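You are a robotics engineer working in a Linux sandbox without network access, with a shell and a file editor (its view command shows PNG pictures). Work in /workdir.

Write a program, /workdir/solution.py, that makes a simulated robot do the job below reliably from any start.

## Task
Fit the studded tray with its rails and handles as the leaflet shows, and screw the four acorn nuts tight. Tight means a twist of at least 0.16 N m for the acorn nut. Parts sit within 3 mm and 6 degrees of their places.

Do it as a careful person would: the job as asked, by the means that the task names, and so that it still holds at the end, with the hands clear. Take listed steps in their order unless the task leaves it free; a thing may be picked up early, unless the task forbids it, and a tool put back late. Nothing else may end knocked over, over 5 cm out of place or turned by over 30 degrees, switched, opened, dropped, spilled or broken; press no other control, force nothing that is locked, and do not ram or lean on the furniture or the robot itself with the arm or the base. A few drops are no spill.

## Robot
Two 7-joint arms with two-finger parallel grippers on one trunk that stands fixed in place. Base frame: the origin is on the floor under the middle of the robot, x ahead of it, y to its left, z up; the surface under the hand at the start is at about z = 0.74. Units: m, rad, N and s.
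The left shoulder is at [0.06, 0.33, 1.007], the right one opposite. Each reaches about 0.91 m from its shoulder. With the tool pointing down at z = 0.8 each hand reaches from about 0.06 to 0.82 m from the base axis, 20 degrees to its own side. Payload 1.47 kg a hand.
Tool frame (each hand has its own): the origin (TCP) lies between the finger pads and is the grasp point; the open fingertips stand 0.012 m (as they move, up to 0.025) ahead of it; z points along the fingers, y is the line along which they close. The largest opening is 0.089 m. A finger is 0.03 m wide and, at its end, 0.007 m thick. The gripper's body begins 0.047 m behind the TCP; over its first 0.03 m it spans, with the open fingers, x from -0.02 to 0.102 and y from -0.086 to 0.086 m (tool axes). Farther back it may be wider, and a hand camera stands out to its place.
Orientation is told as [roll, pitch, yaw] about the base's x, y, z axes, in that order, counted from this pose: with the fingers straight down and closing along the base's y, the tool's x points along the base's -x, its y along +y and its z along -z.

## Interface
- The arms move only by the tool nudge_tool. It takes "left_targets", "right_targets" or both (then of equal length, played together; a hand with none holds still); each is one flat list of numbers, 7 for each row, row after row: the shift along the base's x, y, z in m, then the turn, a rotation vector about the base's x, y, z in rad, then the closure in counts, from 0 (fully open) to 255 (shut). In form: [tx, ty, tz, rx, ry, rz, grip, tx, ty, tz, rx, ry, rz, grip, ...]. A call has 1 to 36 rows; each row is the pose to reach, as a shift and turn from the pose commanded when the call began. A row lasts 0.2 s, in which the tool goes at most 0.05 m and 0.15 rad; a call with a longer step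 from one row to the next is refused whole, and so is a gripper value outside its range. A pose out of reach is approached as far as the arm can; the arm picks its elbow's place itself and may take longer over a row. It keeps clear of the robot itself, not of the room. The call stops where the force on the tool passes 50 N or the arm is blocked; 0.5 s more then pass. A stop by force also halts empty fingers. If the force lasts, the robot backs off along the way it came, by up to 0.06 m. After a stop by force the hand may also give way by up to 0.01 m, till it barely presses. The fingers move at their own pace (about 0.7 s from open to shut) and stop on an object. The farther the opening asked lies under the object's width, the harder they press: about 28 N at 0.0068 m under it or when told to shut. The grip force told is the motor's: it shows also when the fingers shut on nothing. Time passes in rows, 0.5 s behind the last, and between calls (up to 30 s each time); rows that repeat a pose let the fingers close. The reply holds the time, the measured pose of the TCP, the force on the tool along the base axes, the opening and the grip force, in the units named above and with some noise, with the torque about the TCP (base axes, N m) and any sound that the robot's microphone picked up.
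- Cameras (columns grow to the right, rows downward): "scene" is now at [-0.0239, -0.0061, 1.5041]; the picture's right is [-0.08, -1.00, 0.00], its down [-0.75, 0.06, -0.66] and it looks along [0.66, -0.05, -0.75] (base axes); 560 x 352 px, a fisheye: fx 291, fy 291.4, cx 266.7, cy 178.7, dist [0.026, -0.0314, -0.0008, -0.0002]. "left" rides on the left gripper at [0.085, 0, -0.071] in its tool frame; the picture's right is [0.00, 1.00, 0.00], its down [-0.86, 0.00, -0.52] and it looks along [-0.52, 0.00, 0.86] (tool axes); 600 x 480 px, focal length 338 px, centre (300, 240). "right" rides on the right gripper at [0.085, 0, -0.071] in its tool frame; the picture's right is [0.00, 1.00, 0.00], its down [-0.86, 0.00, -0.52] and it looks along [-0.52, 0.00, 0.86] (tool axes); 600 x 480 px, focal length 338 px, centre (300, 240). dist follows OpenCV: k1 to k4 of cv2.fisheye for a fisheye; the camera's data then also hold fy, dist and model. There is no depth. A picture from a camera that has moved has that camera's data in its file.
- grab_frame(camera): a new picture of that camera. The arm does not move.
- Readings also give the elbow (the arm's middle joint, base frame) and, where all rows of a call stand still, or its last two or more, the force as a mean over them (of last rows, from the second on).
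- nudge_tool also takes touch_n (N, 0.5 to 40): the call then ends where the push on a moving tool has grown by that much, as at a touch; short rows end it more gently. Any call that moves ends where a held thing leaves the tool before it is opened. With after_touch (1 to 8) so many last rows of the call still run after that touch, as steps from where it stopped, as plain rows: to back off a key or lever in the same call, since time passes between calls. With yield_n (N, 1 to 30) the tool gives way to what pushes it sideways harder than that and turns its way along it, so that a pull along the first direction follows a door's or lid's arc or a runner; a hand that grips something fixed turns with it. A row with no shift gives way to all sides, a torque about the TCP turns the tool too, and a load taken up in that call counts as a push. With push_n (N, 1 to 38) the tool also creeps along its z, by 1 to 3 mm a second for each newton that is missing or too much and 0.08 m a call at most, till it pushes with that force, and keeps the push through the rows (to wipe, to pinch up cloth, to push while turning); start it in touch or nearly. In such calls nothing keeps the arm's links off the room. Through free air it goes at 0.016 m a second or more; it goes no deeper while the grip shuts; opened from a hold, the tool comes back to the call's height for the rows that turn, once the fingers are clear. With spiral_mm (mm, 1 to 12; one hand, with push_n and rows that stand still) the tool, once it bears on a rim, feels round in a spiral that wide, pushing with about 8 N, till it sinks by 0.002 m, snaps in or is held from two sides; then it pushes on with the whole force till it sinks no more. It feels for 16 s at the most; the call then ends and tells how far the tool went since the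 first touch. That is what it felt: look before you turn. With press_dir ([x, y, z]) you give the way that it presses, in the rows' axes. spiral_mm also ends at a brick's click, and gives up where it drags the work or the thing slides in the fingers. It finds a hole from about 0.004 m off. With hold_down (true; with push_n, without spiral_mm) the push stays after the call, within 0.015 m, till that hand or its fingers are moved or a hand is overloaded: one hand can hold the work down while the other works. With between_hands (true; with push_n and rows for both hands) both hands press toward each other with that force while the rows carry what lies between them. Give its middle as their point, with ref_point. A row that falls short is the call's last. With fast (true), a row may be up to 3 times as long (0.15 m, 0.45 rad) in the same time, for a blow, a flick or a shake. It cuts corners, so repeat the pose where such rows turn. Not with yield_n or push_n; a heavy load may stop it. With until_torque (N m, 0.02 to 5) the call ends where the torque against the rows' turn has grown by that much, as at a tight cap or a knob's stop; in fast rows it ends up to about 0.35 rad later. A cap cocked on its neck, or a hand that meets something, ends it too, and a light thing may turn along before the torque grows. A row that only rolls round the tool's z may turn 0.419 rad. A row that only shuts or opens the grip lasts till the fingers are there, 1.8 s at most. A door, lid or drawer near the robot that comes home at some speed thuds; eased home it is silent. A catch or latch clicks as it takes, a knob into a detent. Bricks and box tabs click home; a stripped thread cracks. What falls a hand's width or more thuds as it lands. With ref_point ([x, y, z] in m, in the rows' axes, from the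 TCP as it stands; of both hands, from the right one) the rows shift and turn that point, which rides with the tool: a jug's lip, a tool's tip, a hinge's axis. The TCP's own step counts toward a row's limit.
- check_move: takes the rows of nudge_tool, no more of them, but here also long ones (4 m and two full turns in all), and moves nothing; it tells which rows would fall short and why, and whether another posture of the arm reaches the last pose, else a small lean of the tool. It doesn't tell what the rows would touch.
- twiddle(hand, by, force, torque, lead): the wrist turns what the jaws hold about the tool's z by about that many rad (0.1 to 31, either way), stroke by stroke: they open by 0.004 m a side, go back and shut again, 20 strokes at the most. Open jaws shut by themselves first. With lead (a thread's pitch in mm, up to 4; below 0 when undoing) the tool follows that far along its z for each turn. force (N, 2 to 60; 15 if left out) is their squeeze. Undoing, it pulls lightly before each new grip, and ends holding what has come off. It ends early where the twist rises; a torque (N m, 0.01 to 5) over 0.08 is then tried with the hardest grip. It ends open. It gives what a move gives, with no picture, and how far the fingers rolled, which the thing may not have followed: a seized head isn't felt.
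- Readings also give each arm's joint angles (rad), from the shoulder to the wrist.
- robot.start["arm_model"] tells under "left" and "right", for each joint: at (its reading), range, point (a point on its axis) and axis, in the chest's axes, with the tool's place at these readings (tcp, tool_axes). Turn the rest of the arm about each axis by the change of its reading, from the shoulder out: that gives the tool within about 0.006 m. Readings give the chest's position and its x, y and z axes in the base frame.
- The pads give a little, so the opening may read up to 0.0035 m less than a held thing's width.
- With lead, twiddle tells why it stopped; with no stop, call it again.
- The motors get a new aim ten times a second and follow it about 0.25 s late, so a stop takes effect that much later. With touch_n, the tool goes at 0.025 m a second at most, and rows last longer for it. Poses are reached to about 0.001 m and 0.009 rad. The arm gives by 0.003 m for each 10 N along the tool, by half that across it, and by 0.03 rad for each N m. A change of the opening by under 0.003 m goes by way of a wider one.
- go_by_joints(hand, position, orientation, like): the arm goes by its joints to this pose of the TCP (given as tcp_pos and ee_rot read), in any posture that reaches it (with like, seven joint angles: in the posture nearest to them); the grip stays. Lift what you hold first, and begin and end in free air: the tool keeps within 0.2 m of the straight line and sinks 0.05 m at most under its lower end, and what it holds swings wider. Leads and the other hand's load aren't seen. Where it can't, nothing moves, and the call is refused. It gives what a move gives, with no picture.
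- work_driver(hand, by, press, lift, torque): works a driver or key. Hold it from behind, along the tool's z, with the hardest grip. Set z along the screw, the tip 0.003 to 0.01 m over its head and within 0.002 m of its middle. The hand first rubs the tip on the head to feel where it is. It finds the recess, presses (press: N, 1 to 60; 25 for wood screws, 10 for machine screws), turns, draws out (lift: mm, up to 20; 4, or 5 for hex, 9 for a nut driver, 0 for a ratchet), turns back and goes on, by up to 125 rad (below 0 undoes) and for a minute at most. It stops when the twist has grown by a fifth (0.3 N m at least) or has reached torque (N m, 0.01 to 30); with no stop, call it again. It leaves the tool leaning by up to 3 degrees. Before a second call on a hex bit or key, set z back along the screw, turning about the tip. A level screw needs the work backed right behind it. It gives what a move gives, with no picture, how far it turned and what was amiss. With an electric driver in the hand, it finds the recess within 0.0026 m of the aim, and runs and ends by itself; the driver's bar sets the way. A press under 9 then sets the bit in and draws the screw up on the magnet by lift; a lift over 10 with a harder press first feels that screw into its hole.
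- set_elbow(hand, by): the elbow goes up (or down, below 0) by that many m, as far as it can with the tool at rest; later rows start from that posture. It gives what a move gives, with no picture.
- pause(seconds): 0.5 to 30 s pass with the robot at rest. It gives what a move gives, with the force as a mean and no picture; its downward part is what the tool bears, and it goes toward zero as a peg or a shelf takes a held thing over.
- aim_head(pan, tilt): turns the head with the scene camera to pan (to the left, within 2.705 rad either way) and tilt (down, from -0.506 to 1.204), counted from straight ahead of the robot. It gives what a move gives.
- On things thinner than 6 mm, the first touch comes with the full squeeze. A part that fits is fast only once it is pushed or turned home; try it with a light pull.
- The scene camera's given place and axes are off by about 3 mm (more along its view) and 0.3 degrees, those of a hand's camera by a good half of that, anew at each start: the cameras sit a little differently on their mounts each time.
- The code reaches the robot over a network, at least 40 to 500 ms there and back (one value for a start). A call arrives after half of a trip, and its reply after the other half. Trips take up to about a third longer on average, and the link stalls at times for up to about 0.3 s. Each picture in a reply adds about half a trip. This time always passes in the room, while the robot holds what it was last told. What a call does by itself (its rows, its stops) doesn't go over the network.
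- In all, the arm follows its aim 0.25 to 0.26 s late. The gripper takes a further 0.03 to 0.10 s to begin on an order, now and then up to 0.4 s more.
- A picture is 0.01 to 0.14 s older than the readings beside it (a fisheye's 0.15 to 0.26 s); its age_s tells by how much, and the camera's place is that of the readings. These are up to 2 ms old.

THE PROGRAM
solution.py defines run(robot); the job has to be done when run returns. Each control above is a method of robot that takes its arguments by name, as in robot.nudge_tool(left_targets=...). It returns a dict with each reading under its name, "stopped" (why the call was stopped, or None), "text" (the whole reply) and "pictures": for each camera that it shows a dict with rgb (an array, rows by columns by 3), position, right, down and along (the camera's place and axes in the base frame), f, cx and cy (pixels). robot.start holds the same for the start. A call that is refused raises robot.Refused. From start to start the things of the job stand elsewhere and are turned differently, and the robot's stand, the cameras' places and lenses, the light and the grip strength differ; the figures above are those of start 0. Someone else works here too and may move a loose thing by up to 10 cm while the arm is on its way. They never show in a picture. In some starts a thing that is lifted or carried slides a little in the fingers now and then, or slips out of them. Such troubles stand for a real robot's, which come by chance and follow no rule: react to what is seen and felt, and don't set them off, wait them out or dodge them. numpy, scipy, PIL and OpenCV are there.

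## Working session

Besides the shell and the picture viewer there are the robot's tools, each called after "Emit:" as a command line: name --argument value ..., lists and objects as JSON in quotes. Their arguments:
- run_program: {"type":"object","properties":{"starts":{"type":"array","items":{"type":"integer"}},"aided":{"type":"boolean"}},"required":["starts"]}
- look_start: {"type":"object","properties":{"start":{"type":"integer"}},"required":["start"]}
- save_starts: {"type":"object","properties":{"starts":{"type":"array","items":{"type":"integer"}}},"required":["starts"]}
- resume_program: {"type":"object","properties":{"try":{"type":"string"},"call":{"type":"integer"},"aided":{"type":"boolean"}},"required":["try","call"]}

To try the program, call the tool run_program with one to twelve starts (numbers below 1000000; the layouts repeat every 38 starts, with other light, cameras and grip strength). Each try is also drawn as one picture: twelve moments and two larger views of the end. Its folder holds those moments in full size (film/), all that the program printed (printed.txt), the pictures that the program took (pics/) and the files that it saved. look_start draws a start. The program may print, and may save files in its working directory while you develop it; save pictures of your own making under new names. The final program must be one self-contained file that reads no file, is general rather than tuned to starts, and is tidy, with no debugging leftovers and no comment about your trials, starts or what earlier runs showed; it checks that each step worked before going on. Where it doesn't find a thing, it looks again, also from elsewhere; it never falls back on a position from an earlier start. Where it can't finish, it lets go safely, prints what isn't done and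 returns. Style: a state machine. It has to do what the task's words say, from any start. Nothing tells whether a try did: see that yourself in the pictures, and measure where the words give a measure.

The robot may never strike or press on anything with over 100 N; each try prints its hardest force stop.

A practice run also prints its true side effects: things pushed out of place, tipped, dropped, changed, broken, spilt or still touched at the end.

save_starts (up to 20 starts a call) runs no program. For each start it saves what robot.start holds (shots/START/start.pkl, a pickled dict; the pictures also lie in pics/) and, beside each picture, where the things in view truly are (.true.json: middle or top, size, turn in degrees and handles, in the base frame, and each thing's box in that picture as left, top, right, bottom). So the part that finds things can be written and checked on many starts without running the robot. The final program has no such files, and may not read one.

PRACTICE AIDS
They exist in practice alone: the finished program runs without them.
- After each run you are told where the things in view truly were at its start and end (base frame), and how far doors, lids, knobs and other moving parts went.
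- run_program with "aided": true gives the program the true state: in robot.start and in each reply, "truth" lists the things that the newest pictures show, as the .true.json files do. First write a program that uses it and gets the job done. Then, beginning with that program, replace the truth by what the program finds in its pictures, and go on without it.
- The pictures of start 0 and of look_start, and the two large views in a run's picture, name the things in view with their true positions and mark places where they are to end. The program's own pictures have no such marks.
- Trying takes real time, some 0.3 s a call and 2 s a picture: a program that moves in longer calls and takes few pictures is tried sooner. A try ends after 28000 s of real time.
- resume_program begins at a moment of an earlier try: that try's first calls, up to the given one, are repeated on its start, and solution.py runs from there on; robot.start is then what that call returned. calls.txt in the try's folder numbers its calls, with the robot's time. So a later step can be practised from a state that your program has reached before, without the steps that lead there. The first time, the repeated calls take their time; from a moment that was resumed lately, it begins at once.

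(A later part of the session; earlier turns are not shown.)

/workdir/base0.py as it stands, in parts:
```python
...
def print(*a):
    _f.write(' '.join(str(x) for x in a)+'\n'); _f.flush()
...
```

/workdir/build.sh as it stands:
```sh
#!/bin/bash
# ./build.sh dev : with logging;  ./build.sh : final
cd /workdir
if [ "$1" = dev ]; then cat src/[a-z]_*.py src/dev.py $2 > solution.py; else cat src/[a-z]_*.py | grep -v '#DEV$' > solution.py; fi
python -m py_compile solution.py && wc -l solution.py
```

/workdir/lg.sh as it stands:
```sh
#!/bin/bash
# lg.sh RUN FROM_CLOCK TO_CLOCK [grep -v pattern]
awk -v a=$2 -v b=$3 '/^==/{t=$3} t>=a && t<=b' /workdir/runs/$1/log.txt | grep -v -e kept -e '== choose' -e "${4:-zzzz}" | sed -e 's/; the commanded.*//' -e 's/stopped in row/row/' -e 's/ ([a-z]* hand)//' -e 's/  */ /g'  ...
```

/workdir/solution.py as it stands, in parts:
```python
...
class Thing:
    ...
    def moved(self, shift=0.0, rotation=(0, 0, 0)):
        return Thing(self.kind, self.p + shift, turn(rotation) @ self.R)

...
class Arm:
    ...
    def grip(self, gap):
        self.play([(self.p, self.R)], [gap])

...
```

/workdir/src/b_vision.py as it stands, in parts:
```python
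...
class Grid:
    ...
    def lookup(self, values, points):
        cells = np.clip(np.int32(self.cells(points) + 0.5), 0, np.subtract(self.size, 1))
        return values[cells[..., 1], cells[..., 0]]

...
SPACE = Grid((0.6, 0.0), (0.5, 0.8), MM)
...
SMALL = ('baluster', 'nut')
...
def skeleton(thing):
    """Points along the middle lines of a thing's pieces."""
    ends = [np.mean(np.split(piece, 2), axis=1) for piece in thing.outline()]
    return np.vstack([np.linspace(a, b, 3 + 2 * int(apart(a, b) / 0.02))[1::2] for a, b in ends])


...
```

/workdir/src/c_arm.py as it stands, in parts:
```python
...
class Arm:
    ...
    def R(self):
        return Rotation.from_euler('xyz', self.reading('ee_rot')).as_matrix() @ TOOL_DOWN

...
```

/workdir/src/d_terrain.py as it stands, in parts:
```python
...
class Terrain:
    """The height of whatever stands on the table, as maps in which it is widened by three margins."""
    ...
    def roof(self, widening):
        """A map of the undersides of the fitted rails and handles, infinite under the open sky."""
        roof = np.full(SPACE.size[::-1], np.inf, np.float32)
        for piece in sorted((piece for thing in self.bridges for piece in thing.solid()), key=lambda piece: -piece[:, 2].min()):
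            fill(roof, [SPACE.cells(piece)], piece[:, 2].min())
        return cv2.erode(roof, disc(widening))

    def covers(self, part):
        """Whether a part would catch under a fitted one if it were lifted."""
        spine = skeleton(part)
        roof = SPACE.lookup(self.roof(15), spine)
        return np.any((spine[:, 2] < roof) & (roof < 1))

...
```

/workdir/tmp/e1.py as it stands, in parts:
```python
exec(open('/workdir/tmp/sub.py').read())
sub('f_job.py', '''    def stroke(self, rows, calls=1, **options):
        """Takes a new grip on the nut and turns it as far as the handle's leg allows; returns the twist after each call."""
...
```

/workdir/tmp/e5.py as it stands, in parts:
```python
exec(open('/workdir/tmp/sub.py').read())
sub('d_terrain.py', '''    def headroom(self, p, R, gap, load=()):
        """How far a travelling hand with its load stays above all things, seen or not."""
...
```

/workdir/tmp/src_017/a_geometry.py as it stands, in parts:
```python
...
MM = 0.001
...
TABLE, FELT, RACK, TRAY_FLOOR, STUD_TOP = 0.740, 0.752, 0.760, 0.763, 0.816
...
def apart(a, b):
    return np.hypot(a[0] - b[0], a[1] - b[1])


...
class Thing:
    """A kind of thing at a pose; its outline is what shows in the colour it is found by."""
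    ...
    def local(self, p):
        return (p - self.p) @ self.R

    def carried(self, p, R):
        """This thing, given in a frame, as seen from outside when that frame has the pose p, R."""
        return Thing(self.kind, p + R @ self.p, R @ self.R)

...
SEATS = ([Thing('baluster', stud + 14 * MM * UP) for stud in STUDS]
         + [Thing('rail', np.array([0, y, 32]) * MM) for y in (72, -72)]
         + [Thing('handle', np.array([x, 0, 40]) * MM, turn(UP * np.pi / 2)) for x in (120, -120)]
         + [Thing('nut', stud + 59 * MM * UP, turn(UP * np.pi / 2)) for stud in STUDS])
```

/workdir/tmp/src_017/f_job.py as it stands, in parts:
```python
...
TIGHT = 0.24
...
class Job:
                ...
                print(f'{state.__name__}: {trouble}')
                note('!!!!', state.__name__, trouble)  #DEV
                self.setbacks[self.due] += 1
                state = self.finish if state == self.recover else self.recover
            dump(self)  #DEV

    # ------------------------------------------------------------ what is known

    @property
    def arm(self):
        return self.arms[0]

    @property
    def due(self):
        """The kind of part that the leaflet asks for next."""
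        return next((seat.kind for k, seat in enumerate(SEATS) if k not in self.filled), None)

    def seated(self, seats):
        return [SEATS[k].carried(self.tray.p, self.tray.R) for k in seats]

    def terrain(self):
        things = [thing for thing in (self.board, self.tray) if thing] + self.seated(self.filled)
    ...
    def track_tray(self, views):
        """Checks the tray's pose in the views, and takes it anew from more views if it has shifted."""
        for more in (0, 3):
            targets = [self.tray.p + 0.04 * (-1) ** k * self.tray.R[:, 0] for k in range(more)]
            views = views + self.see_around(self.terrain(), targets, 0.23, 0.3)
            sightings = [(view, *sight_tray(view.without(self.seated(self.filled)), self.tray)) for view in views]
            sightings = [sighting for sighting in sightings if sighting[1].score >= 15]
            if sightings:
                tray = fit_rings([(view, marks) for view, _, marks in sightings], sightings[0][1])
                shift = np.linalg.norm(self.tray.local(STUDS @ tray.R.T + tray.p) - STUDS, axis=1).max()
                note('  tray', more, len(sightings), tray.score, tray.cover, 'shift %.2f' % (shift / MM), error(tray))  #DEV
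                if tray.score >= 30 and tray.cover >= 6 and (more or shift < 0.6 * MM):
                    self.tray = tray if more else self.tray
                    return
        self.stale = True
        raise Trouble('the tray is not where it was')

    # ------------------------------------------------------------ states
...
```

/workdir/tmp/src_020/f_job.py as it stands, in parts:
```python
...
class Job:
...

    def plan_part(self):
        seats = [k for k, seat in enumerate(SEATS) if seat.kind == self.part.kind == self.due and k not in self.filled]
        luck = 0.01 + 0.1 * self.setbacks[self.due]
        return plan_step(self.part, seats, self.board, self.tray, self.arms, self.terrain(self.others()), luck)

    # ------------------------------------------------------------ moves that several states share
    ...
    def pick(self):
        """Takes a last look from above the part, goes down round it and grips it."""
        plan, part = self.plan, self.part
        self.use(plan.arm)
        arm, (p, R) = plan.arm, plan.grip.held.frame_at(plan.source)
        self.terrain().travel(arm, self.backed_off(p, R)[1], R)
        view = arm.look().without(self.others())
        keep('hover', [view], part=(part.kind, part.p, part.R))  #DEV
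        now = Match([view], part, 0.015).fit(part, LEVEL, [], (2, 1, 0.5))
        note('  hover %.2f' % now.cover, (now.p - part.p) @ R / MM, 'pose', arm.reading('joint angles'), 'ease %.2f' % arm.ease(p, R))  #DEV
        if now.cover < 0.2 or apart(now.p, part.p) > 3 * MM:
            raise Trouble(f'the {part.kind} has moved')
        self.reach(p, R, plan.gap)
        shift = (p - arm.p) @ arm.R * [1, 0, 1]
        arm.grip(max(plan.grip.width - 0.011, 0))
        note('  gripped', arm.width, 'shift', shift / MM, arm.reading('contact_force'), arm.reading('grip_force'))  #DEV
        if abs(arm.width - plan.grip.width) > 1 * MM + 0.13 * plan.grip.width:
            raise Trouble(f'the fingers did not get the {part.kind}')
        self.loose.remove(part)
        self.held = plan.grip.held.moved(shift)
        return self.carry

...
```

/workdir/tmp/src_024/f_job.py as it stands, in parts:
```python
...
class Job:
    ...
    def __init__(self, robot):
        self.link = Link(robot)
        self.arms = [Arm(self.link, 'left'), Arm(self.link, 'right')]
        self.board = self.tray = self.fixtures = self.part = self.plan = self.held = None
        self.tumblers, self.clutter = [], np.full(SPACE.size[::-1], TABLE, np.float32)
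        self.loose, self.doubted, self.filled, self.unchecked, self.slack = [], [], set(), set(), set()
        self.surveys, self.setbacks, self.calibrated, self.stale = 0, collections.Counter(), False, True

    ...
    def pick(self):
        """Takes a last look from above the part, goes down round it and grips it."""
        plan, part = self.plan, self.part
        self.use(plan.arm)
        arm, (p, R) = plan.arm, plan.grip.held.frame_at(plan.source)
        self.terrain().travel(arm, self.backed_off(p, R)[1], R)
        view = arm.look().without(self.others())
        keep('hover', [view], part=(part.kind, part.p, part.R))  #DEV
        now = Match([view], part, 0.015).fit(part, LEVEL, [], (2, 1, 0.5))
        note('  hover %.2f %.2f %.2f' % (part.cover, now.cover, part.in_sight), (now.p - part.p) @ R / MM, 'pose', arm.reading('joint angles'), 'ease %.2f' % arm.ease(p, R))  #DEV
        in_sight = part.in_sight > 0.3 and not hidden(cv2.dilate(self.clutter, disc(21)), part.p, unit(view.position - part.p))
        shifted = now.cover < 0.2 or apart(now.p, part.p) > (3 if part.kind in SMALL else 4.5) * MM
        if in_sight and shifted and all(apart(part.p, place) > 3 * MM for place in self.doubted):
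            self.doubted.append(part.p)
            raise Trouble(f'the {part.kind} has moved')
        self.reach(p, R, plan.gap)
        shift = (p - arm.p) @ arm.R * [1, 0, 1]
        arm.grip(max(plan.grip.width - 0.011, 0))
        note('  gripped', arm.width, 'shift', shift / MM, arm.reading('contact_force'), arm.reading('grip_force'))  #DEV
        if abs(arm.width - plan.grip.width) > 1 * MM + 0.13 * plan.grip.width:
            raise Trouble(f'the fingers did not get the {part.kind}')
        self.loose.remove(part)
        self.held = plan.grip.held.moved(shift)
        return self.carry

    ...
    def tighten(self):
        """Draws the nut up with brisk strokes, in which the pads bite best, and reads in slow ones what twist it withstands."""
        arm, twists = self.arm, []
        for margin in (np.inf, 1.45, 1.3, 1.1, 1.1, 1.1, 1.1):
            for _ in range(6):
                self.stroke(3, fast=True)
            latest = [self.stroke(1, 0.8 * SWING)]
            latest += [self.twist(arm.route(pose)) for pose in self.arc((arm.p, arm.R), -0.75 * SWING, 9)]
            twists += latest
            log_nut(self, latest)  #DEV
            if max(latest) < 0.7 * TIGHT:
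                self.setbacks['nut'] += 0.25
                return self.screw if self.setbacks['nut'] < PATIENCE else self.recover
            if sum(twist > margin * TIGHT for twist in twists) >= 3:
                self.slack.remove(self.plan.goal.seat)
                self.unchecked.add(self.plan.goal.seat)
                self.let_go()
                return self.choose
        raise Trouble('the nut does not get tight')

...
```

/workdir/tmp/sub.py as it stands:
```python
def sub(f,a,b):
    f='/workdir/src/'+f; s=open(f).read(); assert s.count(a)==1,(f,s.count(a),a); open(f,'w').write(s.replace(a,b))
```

```bash
cd /workdir && for d in runs/029*; do echo "#### $d"; grep -n 'TEST' $d/log.txt | cut -c1-80 | tr '\n' ';'; echo; n=$(grep -n 'confirm handle' $d/log.txt | tail -1 | cut -d: -f1); tail -n +$n $d/log.txt | grep 'push\|seen\|found\|!!!!\|  plan\|set down\|confirm nut\|tray 3' | cut -c1-150; done
```

```text
#### runs/029_start116
22:TEST place -117 1.6610 52;31:TEST place 117 -30.7409 52;40:TEST place 78.6803 -69 52;49:TEST place -57.7394 69 52;58:TEST SET UP;
  seen nut 52 0.86 [0.5667 0.1477 0.7783] err 1.7 -0.3 0.3 tilt 52 moved 2.7 3
== push_free 827.0000 left
  push left lean 46 [0.5543 0.1486 0.8281] [-12.4233 -46.3644   0.    ]
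  pushed [2.5117 5.2981 0.8051] [-0.1  0.   0.1]
  tray 3 3 128 39 shift 9.61 err 0.9 0.8 0.0 tilt 0
  found nut 52 0.50 [0.5645 0.117  0.7783] err 1.5 -1.0 0.3 tilt 52
  found nut 0 0.37 [ 0.534  -0.0875  0.778 ] err 1.0 -1.5 0.0 tilt 52
  found nut 134 0.57 [0.611  0.1145 0.7747] err 4.0 4.5 -3.3 tilt 52
  found nut 52 0.76 [ 0.4665 -0.028   0.7783] err 1.5 2.0 0.3 tilt 52
  seen nut 52 0.89 [0.565  0.1173 0.7783] err 2.0 -0.7 0.3 tilt 52 moved 0.6 3
  plan right 3.01 gap 0.0330 lean [0.75 0.  ] held [ 1.7041  0.     21.1708] seat None [ 0.525  -0.1655  0.767 ] 0
!!!! pick the nut has moved
  seen nut 52 0.89 [0.565  0.1175 0.7783] err 2.0 -0.5 0.3 tilt 52 moved 0.2 3
  plan right 3.13 gap 0.0330 lean [-0.9  0. ] held [-1.9583  0.     19.946 ] seat None [ 0.525  -0.165   0.7682] 12
  set down [ 0.8524 -0.7138 -1.3501] 0.0252
  seen nut 0 0.87 [ 0.5266 -0.1684  0.767 ] err 0.6 -0.4 0.0 tilt 0 moved 2.8 3
  plan right 1.81 gap 0.0330 lean [0. 0.] held [ 0.  0. 19.] seat 11 [ 0.464  -0.0892  0.824 ] 0
  tray 3 5 186 55 shift 4.85 err 0.6 0.3 0.0 tilt 0
  confirm nut 11 0.85 err 0.5 0.6 0.0 tilt 0 empty [-0.43  0.   -0.53]
  seen nut 52 0.83 [ 0.5323 -0.0869  0.7783] err 1.3 0.1 0.3 tilt 52 moved 1.8 3
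== push_free 1258.2000 right
  push right lean 57 [ 0.5412 -0.0994  0.822 ] [12.4233 46.3644  0.    ]
  pushed [-2.0755 -9.2106  0.989 ] [-0.2 -1.1  1.3]
  tray 3 3 116 26 shift 5.88 err 0.8 0.2 0.0 tilt 0
  found nut 0 0.76 [ 0.4695 -0.0335  0.778 ] err 5.5 -0.5 0.0 tilt 52
  found nut 0 0.47 [ 0.5365 -0.0585  0.778 ] err 2.5 -1.5 3.0 tilt 90
  found nut 90 0.67 [0.6065 0.1105 0.775 ] err 0.5 -0.5 -3.0 tilt 52
  seen nut 90 0.84 [ 0.5354 -0.0571  0.775 ] err 1.4 -0.1 0.0 tilt 90 moved 1.8 3
  plan right 2.56 gap 0.0330 lean [-1.05  0.  ] held [ 1.8314  0.     21.7561] seat None [ 0.425  -0.229   0.7682] 12
  set down [ 1.0203 -0.3209 -0.5605] 0.0246
  seen nut 0 0.87 [ 0.4283 -0.233   0.767 ] err 1.3 -0.0 0.0 tilt 0 moved 4.4 3
  plan right 1.99 gap 0.0330 lean [0. 0.] held [ 0.  0. 19.] seat 8 [0.4639 0.1524 0.824 ] 0
  tray 3 5 200 54 shift 4.37 err 0.1 0.3 0.0 tilt 0
  confirm nut 8 0.85 err 0.8 0.5 0.0 tilt 0 empty [-0.34 -0.76]
  seen nut 52 0.82 [ 0.4656 -0.0328  0.7783] err 1.6 0.2 0.3 tilt 52 moved 4.0 3
== push_free 1699.5000 right
  push left lean 46 [ 0.4762 -0.0407  0.8195] [ -9.     -15.5885   0.    ]
  pushed [ 0.1524 -0.7093  0.3217] [ 0.1 -0.2  0. ]
  tray 3 3 126 34 shift 2.78 err 0.0 0.2 0.0 tilt 0
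  found nut 134 0.75 [0.61   0.116  0.7747] err 2.0 5.0 -3.3 tilt 52
  found nut 0 0.72 [ 0.464  -0.0395  0.778 ] err 4.0 0.5 0.0 tilt 52
  seen nut 90 0.82 [0.6146 0.1134 0.775 ] err 6.6 2.4 -3.0 tilt 52 moved 5.3 3
== push_free 1795.5000 left
  push left lean 46 [0.6202 0.1041 0.8153] [-29.6985 -29.6985   0.    ]
  pushed [ 3.9488  3.9843 -0.2569] [ 0.4  0.3 -1.8]
  tray 3 3 134 38 shift 6.14 err 0.5 0.3 0.0 tilt 0
  found nut 90 0.76 [0.589  0.0975 0.775 ] err 3.0 2.5 -3.0 tilt 52
  found nut 0 0.85 [ 0.464 -0.041  0.778] err 4.0 -1.0 0.0 tilt 52
#### runs/029_start118
23:TEST place -117 28.3322 52;32:TEST place 117 -33.2620 52;41:TEST place -63.1313 -69 69;50:TEST place -75.7094 69 52;59:TEST SET UP;
  seen nut 52 0.83 [0.5527 0.012  0.7783] err -0.3 0.0 0.3 tilt 52 moved 5.1 3
== push_free 867.6000 left
  push left lean 46 [0.5647 0.011  0.8285] [13.9762 52.16    0.    ]
  pushed [ -2.6459 -11.0793   0.8433] [ 0.1 -0.7  0.3]
  tray 3 3 126 35 shift 6.50 err -0.1 -0.3 0.0 tilt 0
  found nut 134 0.51 [0.5565 0.049  0.7747] err -1.5 5.0 -3.3 tilt 52
  found nut 0 0.84 [0.623 0.247 0.778] err 2.0 3.0 0.0 tilt 52
  found nut 134 0.78 [0.517  0.0555 0.7747] err 2.0 1.5 -3.3 tilt 52
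  seen nut 52 0.82 [0.5582 0.0444 0.7783] err 0.2 0.4 0.3 tilt 52 moved 4.9 3
  plan left 3.45 gap 0.0330 lean [1.05 0.  ] held [-5.8314  0.     18.7561] seat None [ 0.583 -0.097  0.767] 0
!!!! pick the nut has moved
  seen nut 52 0.83 [0.5582 0.0445 0.7783] err 0.2 0.5 0.3 tilt 52 moved 0.1 3
  plan left 3.47 gap 0.0330 lean [1.05 0.  ] held [-5.8314  0.     18.7561] seat None [ 0.583 -0.097  0.767] 0
  set down [ 0.0235  0.382  -0.5007] 0.0254
  seen nut 0 0.85 [ 0.5841 -0.0963  0.767 ] err 0.1 -0.3 0.0 tilt 0 moved 1.1 3
  plan left 1.75 gap 0.0330 lean [0. 0.] held [ 0.  0. 19.] seat 8 [0.5164 0.2487 0.824 ] 0
  tray 3 5 186 53 shift 3.04 err 0.1 -0.7 0.0 tilt 0
  confirm nut 8 0.80 err 0.2 -0.3 0.0 tilt 0 empty [-0.4  0.  -0.7]
  seen nut 52 0.81 [0.629  0.2438 0.7783] err 0.0 0.8 0.3 tilt 52 moved 6.8 3
== push_free 1368.4000 left
  push left lean 57 [0.6233 0.2563 0.8199] [-13.9762 -52.16     0.    ]
  pushed [1.4053 3.787  0.4279] [-0.3  1.1 -0.1]
  tray 3 3 123 34 shift 5.79 err 0.1 -0.7 0.0 tilt 0
  found nut 134 0.81 [0.521  0.048  0.7747] err 3.0 4.0 -3.3 tilt 52
  found nut 52 0.50 [0.622  0.2045 0.7783] err 0.0 0.5 0.3 tilt 52
  found nut 90 0.73 [0.6585 0.0775 0.775 ] err -0.5 0.5 0.0 tilt 135
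  seen nut 52 0.78 [0.6221 0.203  0.7783] err 0.1 -1.0 0.3 tilt 52 moved 1.5 3
  plan right 3.87 gap 0.0330 lean [-0.6  0. ] held [-5.4116  0.     22.4367] seat None [ 0.547  -0.1335  0.767 ] 0
!!!! carry the right arm was stopped: stopped in row 10 (right hand): the held thing left the tool; the commanded pose is now the measured one
  tray 3 3 106 26 shift 6.52 err 0.0 -0.4 0.0 tilt 0
  found nut 52 0.69 [0.6145 0.1505 0.7783] err 0.5 1.5 0.3 tilt 52
  found nut 0 0.67 [0.5215 0.045  0.778 ] err 3.5 1.0 0.0 tilt 52
  found nut 90 0.80 [0.659 0.077 0.775] err 0.0 0.0 0.0 tilt 135
  seen nut 52 0.78 [0.6137 0.1495 0.7783] err -0.3 0.5 0.3 tilt 52 moved 1.3 3
  plan left 4.92 gap 0.0330 lean [-0.45  0.  ] held [-1.0874  0.     17.7489] seat None [ 0.547 -0.134  0.767] 0
!!!! carry the left arm was stopped: stopped in row 14 (left hand): the held thing left the tool; the commanded pose is now the measured one
  tray 3 3 131 40 shift 3.85 err -0.1 -0.7 0.0 tilt 0
  found nut 134 0.76 [0.5365 0.086  0.7747] err -0.5 0.0 -0.3 tilt 135
  found nut 52 0.77 [0.5225 0.043  0.7783] err 4.5 -2.0 0.3 tilt 52
  seen nut 134 0.82 [0.5366 0.085  0.7747] err -0.4 -1.0 -0.3 tilt 135 moved 1.0 3
  plan right -1.45 gap 0.0330 lean [-1.95  0.  ] held [-10.3224   0.      23.9255] seat None [ 0.4928 -0.1323  0.764 ] 90
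  set down [-0.4811  0.651   0.6487] 0.0249
  seen nut 90 0.80 [ 0.4933 -0.1318  0.764 ] err 0.3 0.2 0.0 tilt 90 moved 0.9 3
  plan right 3.78 gap 0.0330 lean [-0.9  0. ] held [-1.9583  0.     21.446 ] seat None [ 0.5467 -0.133   0.7682] 12
  set down [-1.1766  0.2188  0.1065] 0.0247
  seen nut 0 0.84 [ 0.5469 -0.1356  0.767 ] err -0.1 -0.6 0.0 tilt 0 moved 3.1 3
  plan right 2.52 gap 0.0330 lean [0. 0.] held [ 0.  0. 19.] seat 11 [0.5072 0.0076 0.824 ] 0
#### runs/029_start131
23:TEST place -117 -26.4010 52;32:TEST place 117 38.5657 52;41:TEST place -36.1593 -69 52;50:TEST SET UP;
  seen nut 134 0.83 [ 0.2528 -0.0422  0.7517] err 1.8 -1.2 -0.3 tilt 134 moved 2.7 3
  plan right -1.05 gap 0.0330 lean [1.95 0.  ] held [-1.6776  0.     20.9255] seat None [0.619  0.002  0.7673] 52
  set down [-0.0304  1.1112 -1.3062] 0.0243
  seen nut 52 0.85 [0.6198 0.0018 0.7673] err 0.8 -1.2 0.3 tilt 52 moved 1.5 3
  plan left 4.39 gap 0.0330 lean [0. 0.] held [-4.   0.  17.5] seat None [0.619 0.    0.767] 0
  set down [ 1.0148 -0.4528 -0.6624] 0.0249
  seen nut 0 0.86 [ 0.6197 -0.0005  0.767 ] err 0.7 -1.5 0.0 tilt 0 moved 0.3 3
  plan left 1.49 gap 0.0330 lean [0. 0.] held [ 0.  0. 19.] seat 11 [ 0.3644 -0.1412  0.824 ] 0
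  tray 3 5 203 60 shift 1.13 err 1.5 -1.2 0.0 tilt 0
  confirm nut 11 0.84 err 1.1 -0.9 0.0 tilt 0 empty [-0.72  0.   -0.5 ]
  seen nut 52 0.81 [ 0.5072 -0.0582  0.7783] err 1.2 -1.2 0.3 tilt 52 moved 2.0 3
== push_free 1104.7000 right
  push right lean 57 [ 0.5166 -0.0631  0.8199] [-31.1769  18.       0.    ]
  pushed [ 1.8762 -0.8256 -0.6192] [ 0.1 -0.1  0.6]
  tray 3 3 131 36 shift 7.03 err 1.6 -1.4 0.0 tilt 0
  found nut 134 0.71 [ 0.4885 -0.0435  0.7747] err 3.5 0.5 -0.3 tilt 135
  found nut 52 0.53 [0.394  0.0955 0.7783] err -0.0 -0.5 0.3 tilt 52
  found nut 0 0.64 [ 0.4695 -0.1395  0.778 ] err 3.5 -1.5 0.0 tilt 52
  seen nut 134 0.75 [ 0.4855 -0.045   0.7747] err 0.5 -1.0 -0.3 tilt 135 moved 3.4 3
  plan left -2.82 gap 0.0330 lean [2.25 0.  ] held [-6.0548  0.     26.0704] seat None [0.6197 0.0022 0.764 ] 90
!!!! pick something is in the way of the fingers
  seen nut 134 0.80 [ 0.486  -0.045   0.7747] err 1.0 -1.0 -0.3 tilt 135 moved 0.5 3
  plan left -2.73 gap 0.0330 lean [2.25 0.  ] held [-6.0548  0.     26.0704] seat None [ 0.5853 -0.0422  0.764 ] 90
!!!! pick something is in the way of the fingers
  seen nut 134 0.81 [ 0.4861 -0.045   0.7747] err 1.1 -1.0 -0.3 tilt 135 moved 0.1 3
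  plan left -3.19 gap 0.0330 lean [2.4 0. ] held [-6.3113  0.     26.3435] seat None [ 0.5865 -0.0425  0.764 ] 90
!!!! pick something is in the way of the fingers
  seen nut 134 0.81 [ 0.4859 -0.045   0.7747] err 0.9 -1.0 -0.3 tilt 135 moved 0.2 3
  plan left -2.19 gap 0.0330 lean [-2.4  0. ] held [ 6.3113  0.     23.3435] seat None [0.4585 0.2135 0.764 ] 90
!!!! pick something is in the way of the fingers
  seen nut 134 0.81 [ 0.4864 -0.045   0.7747] err 1.4 -1.0 -0.3 tilt 135 moved 0.5 3
  plan left -2.13 gap 0.0330 lean [2.25 0.  ] held [-6.0548  0.     26.0704] seat None [0.6197 0.0022 0.764 ] 90
!!!! pick something is in the way of the fingers
  seen nut 134 0.83 [ 0.4862 -0.045   0.7747] err 1.2 -1.0 -0.3 tilt 135 moved 0.2 3
  plan left -2.19 gap 0.0330 lean [2.4 0. ] held [-6.3113  0.     26.3435] seat None [ 0.5865 -0.0425  0.764 ] 90
!!!! pick something is in the way of the fingers
  seen nut 134 0.81 [ 0.4863 -0.045   0.7747] err 1.3 -1.0 -0.3 tilt 135 moved 0.1 3
  plan left -2.05 gap 0.0330 lean [-2.4  0. ] held [ 6.3113  0.     23.3435] seat None [0.4572 0.2138 0.764 ] 90
!!!! pick something is in the way of the fingers
  seen nut 134 0.81 [ 0.4861 -0.0453  0.7747] err 1.1 -1.3 -0.3 tilt 135 moved 0.4 3
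  plan left -2.23 gap 0.0330 lean [2.55 0.  ] held [-6.6058  0.     23.5751] seat None [ 0.5865 -0.0425  0.764 ] 90
!!!! pick something is in the way of the fingers
  seen nut 134 0.79 [ 0.4858 -0.045   0.7747] err 0.8 -1.0 -0.3 tilt 135 moved 0.4 3
  plan left -1.32 gap 0.0330 lean [-2.4  0. ] held [ 6.3113  0.     23.3435] seat None [0.3985 0.2215 0.764 ] 90
!!!! pick something is in the way of the fingers
  seen nut 134 0.82 [ 0.4863 -0.0451  0.7747] err 1.3 -1.1 -0.3 tilt 135 moved 0.5 3
  plan left -1.49 gap 0.0330 lean [2.25 0.  ] held [-6.0548  0.     26.0704] seat None [ 0.6185 -0.0025  0.764 ] 90
  set down [ 0.4068  0.2176 -1.3342] 0.0249
  seen nut 90 0.82 [ 0.6182 -0.005   0.764 ] err 0.2 -1.0 -1.0 tilt 90 moved 2.8 3
  plan right 5.45 gap 0.0330 lean [-0.6  0. ] held [-5.4116  0.     19.4367] seat None [ 0.5865 -0.0405  0.7682] 12
  set down [-0.1434  0.5712  0.657 ] 0.0248
  seen nut 0 0.84 [ 0.5872 -0.0367  0.767 ] err 1.2 -0.7 0.0 tilt 0 moved 3.3 3
  plan right 3.53 gap 0.0330 lean [0. 0.] held [ 0.  0. 19.] seat 9 [0.5088 0.0984 0.824 ] 0
  tray 3 5 218 73 shift 2.70 err 0.6 -1.0 0.0 tilt 0
  confirm nut 9 0.84 err 1.2 -0.9 0.0 tilt 0 empty [-0.52 -0.51]
  seen nut 52 0.86 [0.3938 0.0973 0.7783] err 0.8 -0.7 0.3 tilt 52 moved 1.8 3
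== push_free 1843.8000 left
  push left lean 57 [0.3974 0.1081 0.8218] [ 12.4233 -46.3644   0.    ]
  pushed [-0.4036 -0.2062 -0.2977] [-0.1 -0.7 -0.3]
  tray 3 3 137 42 shift 5.65 err 0.7 -0.7 0.0 tilt 0
  found nut 134 0.51 [0.405  0.06   0.7747] err -3.0 0.0 -0.3 tilt 90
  found nut 52 0.82 [ 0.471  -0.1415  0.7783] err 3.0 -0.5 0.3 tilt 52
  seen nut 90 0.79 [0.4083 0.0595 0.775 ] err 0.3 -0.5 0.0 tilt 90 moved 3.3 3
  plan right 3.95 gap 0.0330 lean [1.35 0.  ] held [-1.5607  0.     23.9525] seat None [0.6185 0.0005 0.7682] 12
  set down [-0.952  -0.3124  1.39  ] 0.0248
  seen nut 0 0.84 [ 0.6182 -0.0055  0.767 ] err 1.2 -0.5 0.0 tilt 0 moved 5.7 3
  plan right 3.61 gap 0.0330 lean [0. 0.] held [ 0.  0. 19.] seat 8 [0.3674 0.0992 0.824 ] 0
#### runs/029_start145
24:TEST place -117 -3.9861 52;33:TEST place 117 -37.2903 52;42:TEST place 10.9852 -69 52;51:TEST SET UP;
  seen nut 52 0.90 [ 0.5978 -0.2953  0.7553] err 0.8 0.7 0.3 tilt 52 moved 1.4 3
  plan right 0.77 gap 0.0330 lean [-0.9  0. ] held [-9.9583  0.     22.946 ] seat None [ 0.345  -0.2287  0.7687] 22
!!!! carry the right arm was stopped: stopped in row 21 (right hand): the held thing left the tool; the commanded pose is now the measured one
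  tray 3 3 130 32 shift 5.99 err 0.5 0.5 0.0 tilt 0
  found nut 52 0.87 [0.4745 0.1465 0.7783] err 2.5 -1.5 0.3 tilt 52
  found nut 0 0.45 [ 0.4395 -0.084   0.778 ] err 1.5 3.0 0.0 tilt 52
  found nut 0 0.78 [ 0.388 -0.237  0.767] err 1.0 0.0 0.0 tilt 0
  seen nut 0 0.86 [ 0.388 -0.237  0.767] err 1.0 0.0 0.0 tilt 0 moved 0.0 3
  plan left 1.42 gap 0.0330 lean [0. 0.] held [ 0.  0. 19.] seat 11 [ 0.3635 -0.0894  0.824 ] 0
  tray 3 5 191 56 shift 2.83 err 0.3 0.2 0.0 tilt 0
  confirm nut 11 0.84 err -0.0 0.0 0.0 tilt 0 empty [-0.68  0.   -0.56]
  seen nut 52 0.83 [0.4723 0.1485 0.7783] err 1.3 0.5 0.3 tilt 52 moved 3.0 3
== push_free 1237.0000 left
  push left lean 57 [0.4738 0.1544 0.8208] [  0. -48.   0.]
  pushed [-0.5618  3.7031  1.6102] [-1.3  0.8  0.9]
  tray 3 3 118 36 shift 6.78 err 0.4 -0.0 0.0 tilt 0
  found nut 90 0.76 [0.4825 0.101  0.775 ] err 1.5 -0.0 -1.0 tilt 90
  found nut 0 0.59 [ 0.4365 -0.086   0.778 ] err 1.5 1.0 0.0 tilt 52
  found nut 134 0.78 [0.5075 0.0345 0.7747] err 4.5 -3.5 -3.3 tilt 52
  seen nut 90 0.84 [0.4818 0.1015 0.775 ] err 0.8 0.5 -1.0 tilt 90 moved 0.9 3
  plan right 3.60 gap 0.0370 lean [-1.05  1.2 ] held [ 7.6857  0.932  21.3197] seat None [ 0.4246 -0.1838  0.7639] 90
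  set down [0.4407 0.3693 0.5624] 0.0311
  seen nut 90 0.84 [ 0.422  -0.1825  0.764 ] err 1.0 0.5 -1.0 tilt 90 moved 3.3 3
  plan right 3.39 gap 0.0330 lean [1.05 0.  ] held [-1.8314  0.     21.7561] seat None [0.5815 0.0105 0.767 ] 0
  set down [-0.7185  1.9002 -1.3997] 0.0248
  seen nut 0 0.87 [0.5824 0.0121 0.767 ] err 0.4 0.1 0.0 tilt 0 moved 1.6 3
  plan right 1.89 gap 0.0330 lean [0. 0.] held [ 0.  0. 19.] seat 8 [0.3637 0.1508 0.824 ] 0
  tray 3 5 214 67 shift 1.51 err 0.3 0.8 0.0 tilt 0
  confirm nut 8 0.85 err 0.0 0.8 0.0 tilt 0 empty [-0.36 -0.74]
  seen nut 52 0.86 [ 0.4348 -0.0868  0.7783] err 0.8 1.2 0.3 tilt 52 moved 1.9 3
== push_free 1785.1000 right
  push right lean 46 [ 0.4456 -0.0878  0.8287] [13.1998 49.2622  0.    ]
  pushed [ -5.6411 -17.9196  -0.3996] [-0.4 -0.7  2. ]
  tray 3 3 132 33 shift 3.26 err 0.3 0.7 0.0 tilt 0
  found nut 134 0.49 [ 0.4415 -0.06    0.7747] err 2.5 4.0 -3.3 tilt 52
  found nut 90 0.81 [0.506  0.0355 0.775 ] err 4.0 -2.5 -3.0 tilt 52
  seen nut 52 0.86 [ 0.44   -0.0631  0.7783] err 1.0 0.9 0.3 tilt 52 moved 3.4 3
  plan left 3.12 gap 0.0330 lean [1.05 0.  ] held [ 2.1686  0.     21.7561] seat None [0.618  0.046  0.7682] 12
!!!! pick the nut has moved
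  seen nut 52 0.85 [ 0.44   -0.0626  0.7783] err 1.0 1.4 0.3 tilt 52 moved 0.5 3
  plan left 3.61 gap 0.0330 lean [0.9 0. ] held [ 1.9583  0.     19.946 ] seat None [0.582  0.01   0.7682] 12
!!!! pick something is in the way of the fingers
  seen nut 52 0.85 [ 0.44   -0.0628  0.7783] err 1.0 1.2 0.3 tilt 52 moved 0.2 3
  plan left 3.78 gap 0.0330 lean [0.9 0. ] held [ 1.9583  0.     19.946 ] seat None [0.6183 0.047  0.7682] 12
  set down [ 0.2189  1.233  -0.5782] 0.0244
  seen nut 0 0.86 [0.6173 0.0465 0.767 ] err 0.3 0.5 0.0 tilt 0 moved 2.1 3
  plan left 2.35 gap 0.0330 lean [0. 0.] held [ 0.  0. 19.] seat 10 [ 0.5035 -0.0914  0.824 ] 0
```

```bash
cd /workdir && for d in runs/029* runs/027_start{116,142,145}; do echo $d pics $(ls $d/pics 2>/dev/null| wc -l) size $(du -sm $d | cut -f1) lastcall $(grep 'kept' $d/log.txt | tail -1) ; ls $d/pics 2>/dev/null| tail -1; tail -1 $d/log.txt | cut -c1-100; done; for d in runs/027*; do echo $d $(tail -1 $d/calls.txt) $(grep -c grab_frame $d/calls.txt); done
```

```text
runs/029_start116 pics 484 size 138 lastcall kept 063_survey call 1132
920_right.png
== inspect 1882.6000 left
runs/029_start118 pics 452 size 122 lastcall kept 065_held call 909
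973_right.png
  twists [ 0.14  0.08  0.21  0.21  0.19 -0.01  0.24  0.18  0.15  0.07] G 27.5 yaw -19.0 z 0.8220
runs/029_start131 pics 462 size 134 lastcall kept 079_hover call 1084
930_right.png
== carry 1995.0000 right
runs/029_start145 pics 480 size 133 lastcall kept 069_held call 1097
996_right.png
== screw 2049.9000 left
runs/027_start116 pics 0 size 20 lastcall kept 053_confirm call 991
== finish 1834.5000 right
runs/027_start142 pics 0 size 64 lastcall kept 079_survey call 1682
== finish 3222.9000 right
runs/027_start145 pics 0 size 30 lastcall kept 068_confirm call 1349
== finish 2725.9000 right
runs/027_start116 992 1840.6 s nudge_tool 155
runs/027_start118 1148 2539.5 s nudge_tool 185
runs/027_start119 920 1766.0 s nudge_tool 133
runs/027_start131 1010 1990.2 s nudge_tool 143
runs/027_start137 997 1841.0 s nudge_tool 138
runs/027_start141 990 2238.6 s nudge_tool 134
runs/027_start142 1690 3240.9 s nudge_tool 491
runs/027_start145 1350 2731.9 s nudge_tool 242
runs/027_start147 1202 2338.5 s nudge_tool 185
runs/027_start151 948 1876.6 s nudge_tool 134
```

```bash
cd /workdir && ./lg.sh 029_start131 1190 1290 | cut -c1-220 | head -60
```

```text
== inspect 1194.7000 left
 seen nut 134 0.75 [ 0.4855 -0.045 0.7747] err 0.5 -1.0 -0.3 tilt 135 moved 3.4 3
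 plan left -2.82 gap 0.0330 lean [2.25 0. ] held [-6.0548 0. 26.0704] seat None [0.6197 0.0022 0.764 ] 90
== pick 1213.4000 left
 hover 0.74 0.76 1.00 [-0.9559 0.186 0.2274] pose [ 0.485 0.585 0.517 1.667 -0.714 1.206 -2.07 ] ease 1.00
!!!! pick something is in the way of the fingers
== recover 1230.1000 left
== inspect 1232.6000 left
 seen nut 134 0.80 [ 0.486 -0.045 0.7747] err 1.0 -1.0 -0.3 tilt 135 moved 0.5 3
 plan left -2.73 gap 0.0330 lean [2.25 0. ] held [-6.0548 0. 26.0704] seat None [ 0.5853 -0.0422 0.764 ] 90
== pick 1245.4000 left
 hover 0.74 0.74 1.00 [-0.4768 0.0971 0.1151] pose [ 0.506 0.569 0.483 1.679 -0.688 1.183 -2.093] ease 1.00
!!!! pick something is in the way of the fingers
== recover 1259.2000 left
== inspect 1261.7000 left
 seen nut 134 0.81 [ 0.4861 -0.045 0.7747] err 1.1 -1.0 -0.3 tilt 135 moved 0.1 3
 plan left -3.19 gap 0.0330 lean [2.4 0. ] held [-6.3113 0. 26.3435] seat None [ 0.5865 -0.0425 0.764 ] 90
== pick 1274.1000 left
 hover 0.73 0.73 1.00 [0. 0. 0.] pose [ 0.524 0.691 0.473 1.461 -0.583 1.365 -2.157] ease 0.87
!!!! pick something is in the way of the fingers
== recover 1288. left
```

```bash
cd /workdir && for d in runs/029*; do stat -c '%w %y %n' $d/solution.py | cut -c1-120; ls -lt --time-style=full-iso $d/pics | sed -n '2p;4p;6p' | awk '{print "   ",$7,$9}'; done; stat -c '%y %n' solution.py runs; grep -c twists runs/029_start118/log.txt; grep -B1 -A1 twists runs/029_start118/log.txt | cut -c1-100; ls -l --time-style=full-iso runs/029_start118/pics | awk '{print $7,$9}' | grep png | sort | awk -F'[:. ]' '{t=$1*3600+$2*60+$3; if (p && t-p>45) print $0, t-p; p=t}'
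```

```text
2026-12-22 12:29:59.744182962 +0000 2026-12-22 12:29:59.752012698 +0000 runs/029_start116/solution.py
    00:00:00.000000000 000_left.json
    00:00:00.000000000 000_right.json
    00:00:00.000000000 000_scene.json
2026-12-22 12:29:53.384182765 +0000 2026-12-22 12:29:53.390381017 +0000 runs/029_start118/solution.py
    00:00:00.000000000 000_left.json
    00:00:00.000000000 000_right.json
    00:00:00.000000000 000_scene.json
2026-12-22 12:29:54.368182795 +0000 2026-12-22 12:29:54.373859546 +0000 runs/029_start131/solution.py
    00:00:00.000000000 000_left.json
    00:00:00.000000000 000_right.json
    00:00:00.000000000 000_scene.json
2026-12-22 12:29:59.192182945 +0000 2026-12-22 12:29:59.200639138 +0000 runs/029_start145/solution.py
    00:00:00.000000000 000_left.json
    00:00:00.000000000 000_right.json
    00:00:00.000000000 000_scene.json
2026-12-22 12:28:20.853356876 +0000 solution.py
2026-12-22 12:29:59.744182962 +0000 runs
3
== tighten 1261.0000 left
  twists [0.36 0.27 0.17 0.21 0.38 0.22 0.16 0.24 0.29 0.26] G 27.1 yaw 107.0 z 0.8220
  twists [0.2  0.25 0.2  0.08 0.19 0.2  0.19 0.04 0.24 0.18] G 27.5 yaw 105.0 z 0.8220
== choose 1342.2000 left
--
== tighten 1971.0000 right
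  twists [ 0.14  0.08  0.21  0.21  0.19 -0.01  0.24  0.18  0.15  0.07] G 27.5 yaw -19.0 z 0.8220
```

```bash
cd /workdir && export OMP_NUM_THREADS=1 && ls runs | tr '\n' ' ' && cat > tmp/c1.py <<'EOF'
exec(open('/workdir/tmp/w1.py').read().split("if __name__")[0])
import re
for run in sorted(glob.glob('/workdir/runs/02[0-7]_*')):
    if not os.path.exists(run+'/states.pkl'): continue
    S,H=pk(run+'/states.pkl'); H=np.float32(cv2.imdecode(H,0))/500+np.float32(TABLE); T=lambda t:Thing(*t[:3]); seen=[]
    for s in S:
        if not s['tray'] or not (s['filled']&{4,5}): continue
        tr=T(s['tray']); known=[SEATS[k].carried(tr.p,tr.R) for k in s['filled']]
        for t in map(T,s['loose']):
            if apart(t.p,tr.p)>0.25 or any(u.kind==t.kind and apart(u.p,t.p)<0.008 for u in seen): continue
            seen.append(t)
            if t.kind in SMALL and t.tilt<0.1 or t.kind=='handle' and t.tilt<0.1 and t.foot<0.755: continue
            ter=Terrain(H,[tr]+known); sp=skeleton(t)
            c=[int(np.sum((sp[:,2]<(r:=SPACE.lookup(ter.roof(w),sp)))&(r<1))) for w in (1,7,15)]
            if c[-1]: print(run[-12:],s['clock'],t.kind,'tilt %.0f'%np.degrees(t.tilt),np.round(tr.local(t.p)/MM),np.round(t.R[:,0]@tr.R,2),c,len(sp))
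EOF
python tmp/c1.py
```

```text
003_start0 004_start0 005_start0 006_start0 007_start0 008_start0 009_start0 010_start0 011_start1 011_start22 011_start31 011_start8 012_start0 013_start17 013_start36 013_start39 013_start60 014_start10 014_start12 014_start14 014_start17 014_start22 014_start23 014_start30 014_start36 014_start6 014_start8 015_start30 015_start36 016_start22 017_start0 017_start13 017_start30 018_start0 018_start2 018_start4 018_start5 019_start2 019_start5 020_start0 020_start1 020_start13 020_start22 020_start30 020_start8 021_start44 021_start46 021_start47 021_start48 021_start50 021_start52 021_start53 021_start57 021_start58 021_start64 021_start70 021_start74 022_start53 022_start70 023_start11 023_start16 023_start18 023_start21 023_start24 023_start25 023_start3 023_start44 023_start50 023_start58 023_start7 023_start74 024_start27 024_start28 024_start29 024_start33 024_start34 024_start35 024_start37 024_start44 024_start52 024_start58 027_start116 027_start118 027_start119 027_start131 027_start137 027_start141 027_start142 027_start145 027_start147 027_start151 028_start142 029_start116 029_start118 029_start131 029_start145 s/020_start8 1051.6 nut tilt 90 [-121.   79.    1.] [ 0.  0. -1.] [1, 2, 2] 3
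s/020_start8 1565.7 baluster tilt 90 [-122.   76.    9.] [-0. -0. -1.] [3, 3, 3] 4
s/020_start8 1812.6 nut tilt 90 [-128.   76.    1.] [-0. -0. -1.] [1, 2, 2] 3
s/020_start8 2193.9 nut tilt 90 [-127.  -75.    1.] [-0.  0. -1.] [1, 2, 2] 3
s/020_start8 2193.9 baluster tilt 90 [-127.   78.    9.] [-0. -0. -1.] [2, 2, 3] 4
s/020_start8 2664.5 nut tilt 90 [-123.   79.    1.] [ 0.  0. -1.] [1, 2, 2] 3
s/020_start8 2664.5 baluster tilt 90 [-121.  -76.    9.] [-0. -0. -1.] [3, 3, 4] 4
s/020_start8 2780.7 baluster tilt 90 [105. -58.   9.] [ 0. -0. -1.] [1, 1, 1] 4
s/020_start8 2780.7 baluster tilt 90 [-122.   77.    9.] [ 0. -0. -1.] [3, 3, 3] 4
s/020_start8 2925.4 baluster tilt 90 [-126.   70.   -2.] [-0. -0. -1.] [3, 4, 4] 5
/021_start46 1533.3 nut tilt 90 [-125.   79.    1.] [ 0.  0. -1.] [1, 1, 2] 3
/021_start46 1533.3 baluster tilt 90 [-124.  -76.    9.] [ 0. -0. -1.] [3, 4, 4] 5
/021_start46 1533.3 nut tilt 90 [-28.  81.   1.] [ 0.  0. -1.] [1, 1, 2] 3
/021_start46 1533.3 baluster tilt 90 [-108.   83.   -2.] [-0. -0. -1.] [1, 1, 3] 4
/021_start50 813.4 baluster tilt 90 [122. -74.  -2.] [ 0.  0. -1.] [4, 4, 5] 5
/021_start50 813.4 baluster tilt 90 [-120.  -83.   -2.] [ 0. -0. -1.] [0, 2, 4] 4
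/021_start50 1957.4 nut tilt 90 [129. -71.   1.] [ 0.  0. -1.] [1, 2, 2] 3
/021_start50 1957.4 baluster tilt 90 [123. -79.  -2.] [ 0.  0. -1.] [3, 3, 5] 5
/021_start50 2039.5 nut tilt 90 [-122.  -80.    1.] [ 0. -0. -1.] [1, 2, 2] 3
/021_start50 2364.8 handle tilt 6 [ 51. -87. -25.] [ 1.    0.   -0.09] [0, 0, 1] 10
/021_start52 990.0 nut tilt 90 [127. -76.   1.] [ 0.  0. -1.] [1, 1, 2] 3
/021_start52 990.0 nut tilt 90 [-127.  -76.    1.] [-0.  0. -1.] [1, 2, 2] 3
/021_start52 1059.3 baluster tilt 90 [125. -73.   9.] [ 0.  0. -1.] [3, 3, 3] 4
/021_start52 1201.0 baluster tilt 90 [-125.  -75.    9.] [ 0.  0. -1.] [3, 4, 4] 5
/021_start52 1506.1 baluster tilt 90 [118. -82.  -2.] [ 0.  0. -1.] [0, 2, 4] 4
/021_start58 1060.5 baluster tilt 90 [-102.   80.    9.] [ 0. -0. -1.] [0, 4, 4] 4
/021_start64 1496.6 nut tilt 90 [-124.  -79.    1.] [ 0. -0. -1.] [1, 2, 2] 3
/021_start64 1496.6 nut tilt 90 [126. -77.   1.] [ 0.  0. -1.] [1, 1, 2] 3
/021_start74 688.0 nut tilt 90 [-127.  -76.    1.] [-0.  0. -1.] [1, 1, 2] 3
/021_start74 1887.2 baluster tilt 90 [124. -74.   9.] [ 0. -0. -1.] [4, 4, 5] 5
/021_start74 1973.7 nut tilt 90 [123. -79.   1.] [-0. -0. -1.] [1, 2, 2] 3
/021_start74 1973.7 baluster tilt 90 [-10. -83.  -2.] [ 0. -0. -1.] [0, 0, 5] 5
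/021_start74 1973.7 nut tilt 52 [-28. -80.   4.] [-0.51 -0.35 -0.79] [1, 2, 2] 3
/021_start74 2123.7 baluster tilt 90 [-30. -81.   9.] [ 0.  0. -1.] [0, 0, 4] 4
/021_start74 2123.7 handle tilt 7 [ 65. -87. -22.] [ 0.99 -0.02 -0.1 ] [0, 0, 2] 10
/021_start74 2243.5 handle tilt 14 [-44. -84. -38.] [0.98 0.01 0.22] [0, 0, 5] 10
/021_start74 2320.4 baluster tilt 90 [111. -83.  -2.] [ 0.  0. -1.] [0, 1, 4] 4
/021_start74 2320.4 nut tilt 90 [-123.   76.    1.] [ 0.  0. -1.] [1, 1, 3] 3
/021_start74 2425.8 baluster tilt 90 [ 86. -84.   9.] [ 0.  0. -1.] [1, 2, 3] 5
/021_start74 2511.2 baluster tilt 90 [ 72. -84.  -2.] [ 0.  0. -1.] [0, 0, 4] 4
/021_start74 2511.2 nut tilt 90 [ 45. -86.   1.] [-0. -0. -1.] [0, 0, 2] 3
/021_start74 2511.2 nut tilt 90 [ 59. -83.   1.] [-0. -0. -1.] [1, 1, 2] 3
/021_start74 2682.6 baluster tilt 90 [-122.  -73.   -2.] [ 0.  0. -1.] [4, 4, 5] 5
/022_start53 832.8 nut tilt 134 [118. -82.   1.] [-0.69  0.08 -0.72] [0, 1, 3] 3
/022_start53 832.8 nut tilt 90 [ 58. -83.   1.] [-0. -0. -1.] [1, 1, 2] 3
/022_start53 832.8 baluster tilt 90 [ 82. -87.  -2.] [ 0. -0. -1.] [0, 0, 1] 4
/022_start53 1146.3 baluster tilt 90 [125.  74.   9.] [ 0.  0. -1.] [2, 3, 4] 4
/022_start70 1768.1 nut tilt 90 [-122.  -81.    1.] [ 0. -0. -1.] [0, 1, 2] 3
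/023_start44 1336.2 baluster tilt 90 [-119.  -86.   -2.] [-0.  0. -1.] [0, 0, 2] 5
/024_start33 1573.8 nut tilt 90 [-57. -78.  12.] [ 0. -0. -1.] [2, 3, 3] 3
/024_start35 2219.9 handle tilt 20 [-144.  -30.   -4.] [ 0.03 -1.   -0.01] [0, 0, 1] 10
/024_start35 2350.2 baluster tilt 90 [-126.   45.    9.] [ 0.  0. -1.] [1, 3, 5] 5
/024_start37 952.7 baluster tilt 90 [45. 69.  9.] [ 0. -0. -1.] [4, 4, 4] 4
/024_start37 952.7 baluster tilt 90 [77. 58.  9.] [-0.  0. -1.] [0, 0, 1] 4
/024_start37 952.7 baluster tilt 90 [10. 78.  9.] [-0.  0. -1.] [3, 3, 4] 4
/024_start37 1677.0 baluster tilt 90 [-121.   59.    9.] [-0.  0. -1.] [2, 2, 4] 4
027_start142 2541.7 nut tilt 134 [-131.   53.   12.] [-0.51 -0.47 -0.72] [0, 1, 1] 3
```

```bash
cd /workdir && export OMP_NUM_THREADS=1 && python - <<'EOF'
exec(open('/workdir/tmp/sub.py').read())
sub('d_terrain.py', "SPACE.lookup(self.roof(15), spine)", "SPACE.lookup(self.roof(15 if part.kind in SMALL else 7), spine)")
sub('f_job.py', "self.loose, self.doubted, self.filled", "self.loose, self.tried, self.filled")
sub('f_job.py', '''    def seated(self, seats):''', '''    @property
    def attempts(self):
        """How often in a row the hand has gone for the part where it now lies."""
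        return sum(apart(self.part.p, place) < 3 * MM for place in self.tried)

    def seated(self, seats):''')
sub('f_job.py', '''    def plan_part(self):
        seats =''', '''    def plan_part(self):
        """How to grip the part and where to take it; None if no grip fits, or if grips keep failing."""
        if self.attempts >= 4:
            return None
        seats =''')
sub('f_job.py', '''        self.stale = True
        self.setbacks[self.due] += 0.5
        push =''', '''        self.stale, self.tried = True, []
        self.setbacks[self.due] += 0.5
        push =''')
sub('f_job.py', '''        if in_sight and shifted and all(apart(part.p, place) > 3 * MM for place in self.doubted):
            self.doubted.append(part.p)
            raise''', '''        self.tried.append(part.p)
        if in_sight and shifted and self.attempts == 1:
            raise''')
sub('f_job.py', '''        self.held = plan.grip.held.moved(shift)
''', '''        self.held, self.tried = plan.grip.held.moved(shift), []
''')
sub('f_job.py', '''            if sum(twist > margin * TIGHT for twist in twists) >= 3:
''', '''            withstood = sorted(twists)[-3]
            if withstood > margin * TIGHT:
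                print(f'tighten: the nut withstands {withstood:.2f} N m')
''')
EOF
./build.sh && awk 'length>130 {print FILENAME": "FNR": "length}' solution.py; python -m pyflakes solution.py 2>&1 | head; grep -n 'DEV\|note(\|keep(\|truth' solution.py; tail -c 300 solution.py | cat -A | tail -8
```

```text
1661 solution.py
solution.py: 361: 136
solution.py: 646: 131
solution.py: 913: 131
solution.py: 974: 136
solution.py: 1015: 133
solution.py: 1143: 133
solution.py: 1145: 134
solution.py: 1436: 133
python3.13: No module named pyflakes
            with contextlib.suppress(Trouble):$
                self.park(arm)$
        left = collections.Counter(self.unfinished)$
        print('Not done: ' + ', '.join(f'{count} x {kind}' for kind, count in left.items()) if left else 'The tray is done.')$
$
$
def run(robot):$
    Job(robot).run()$
```

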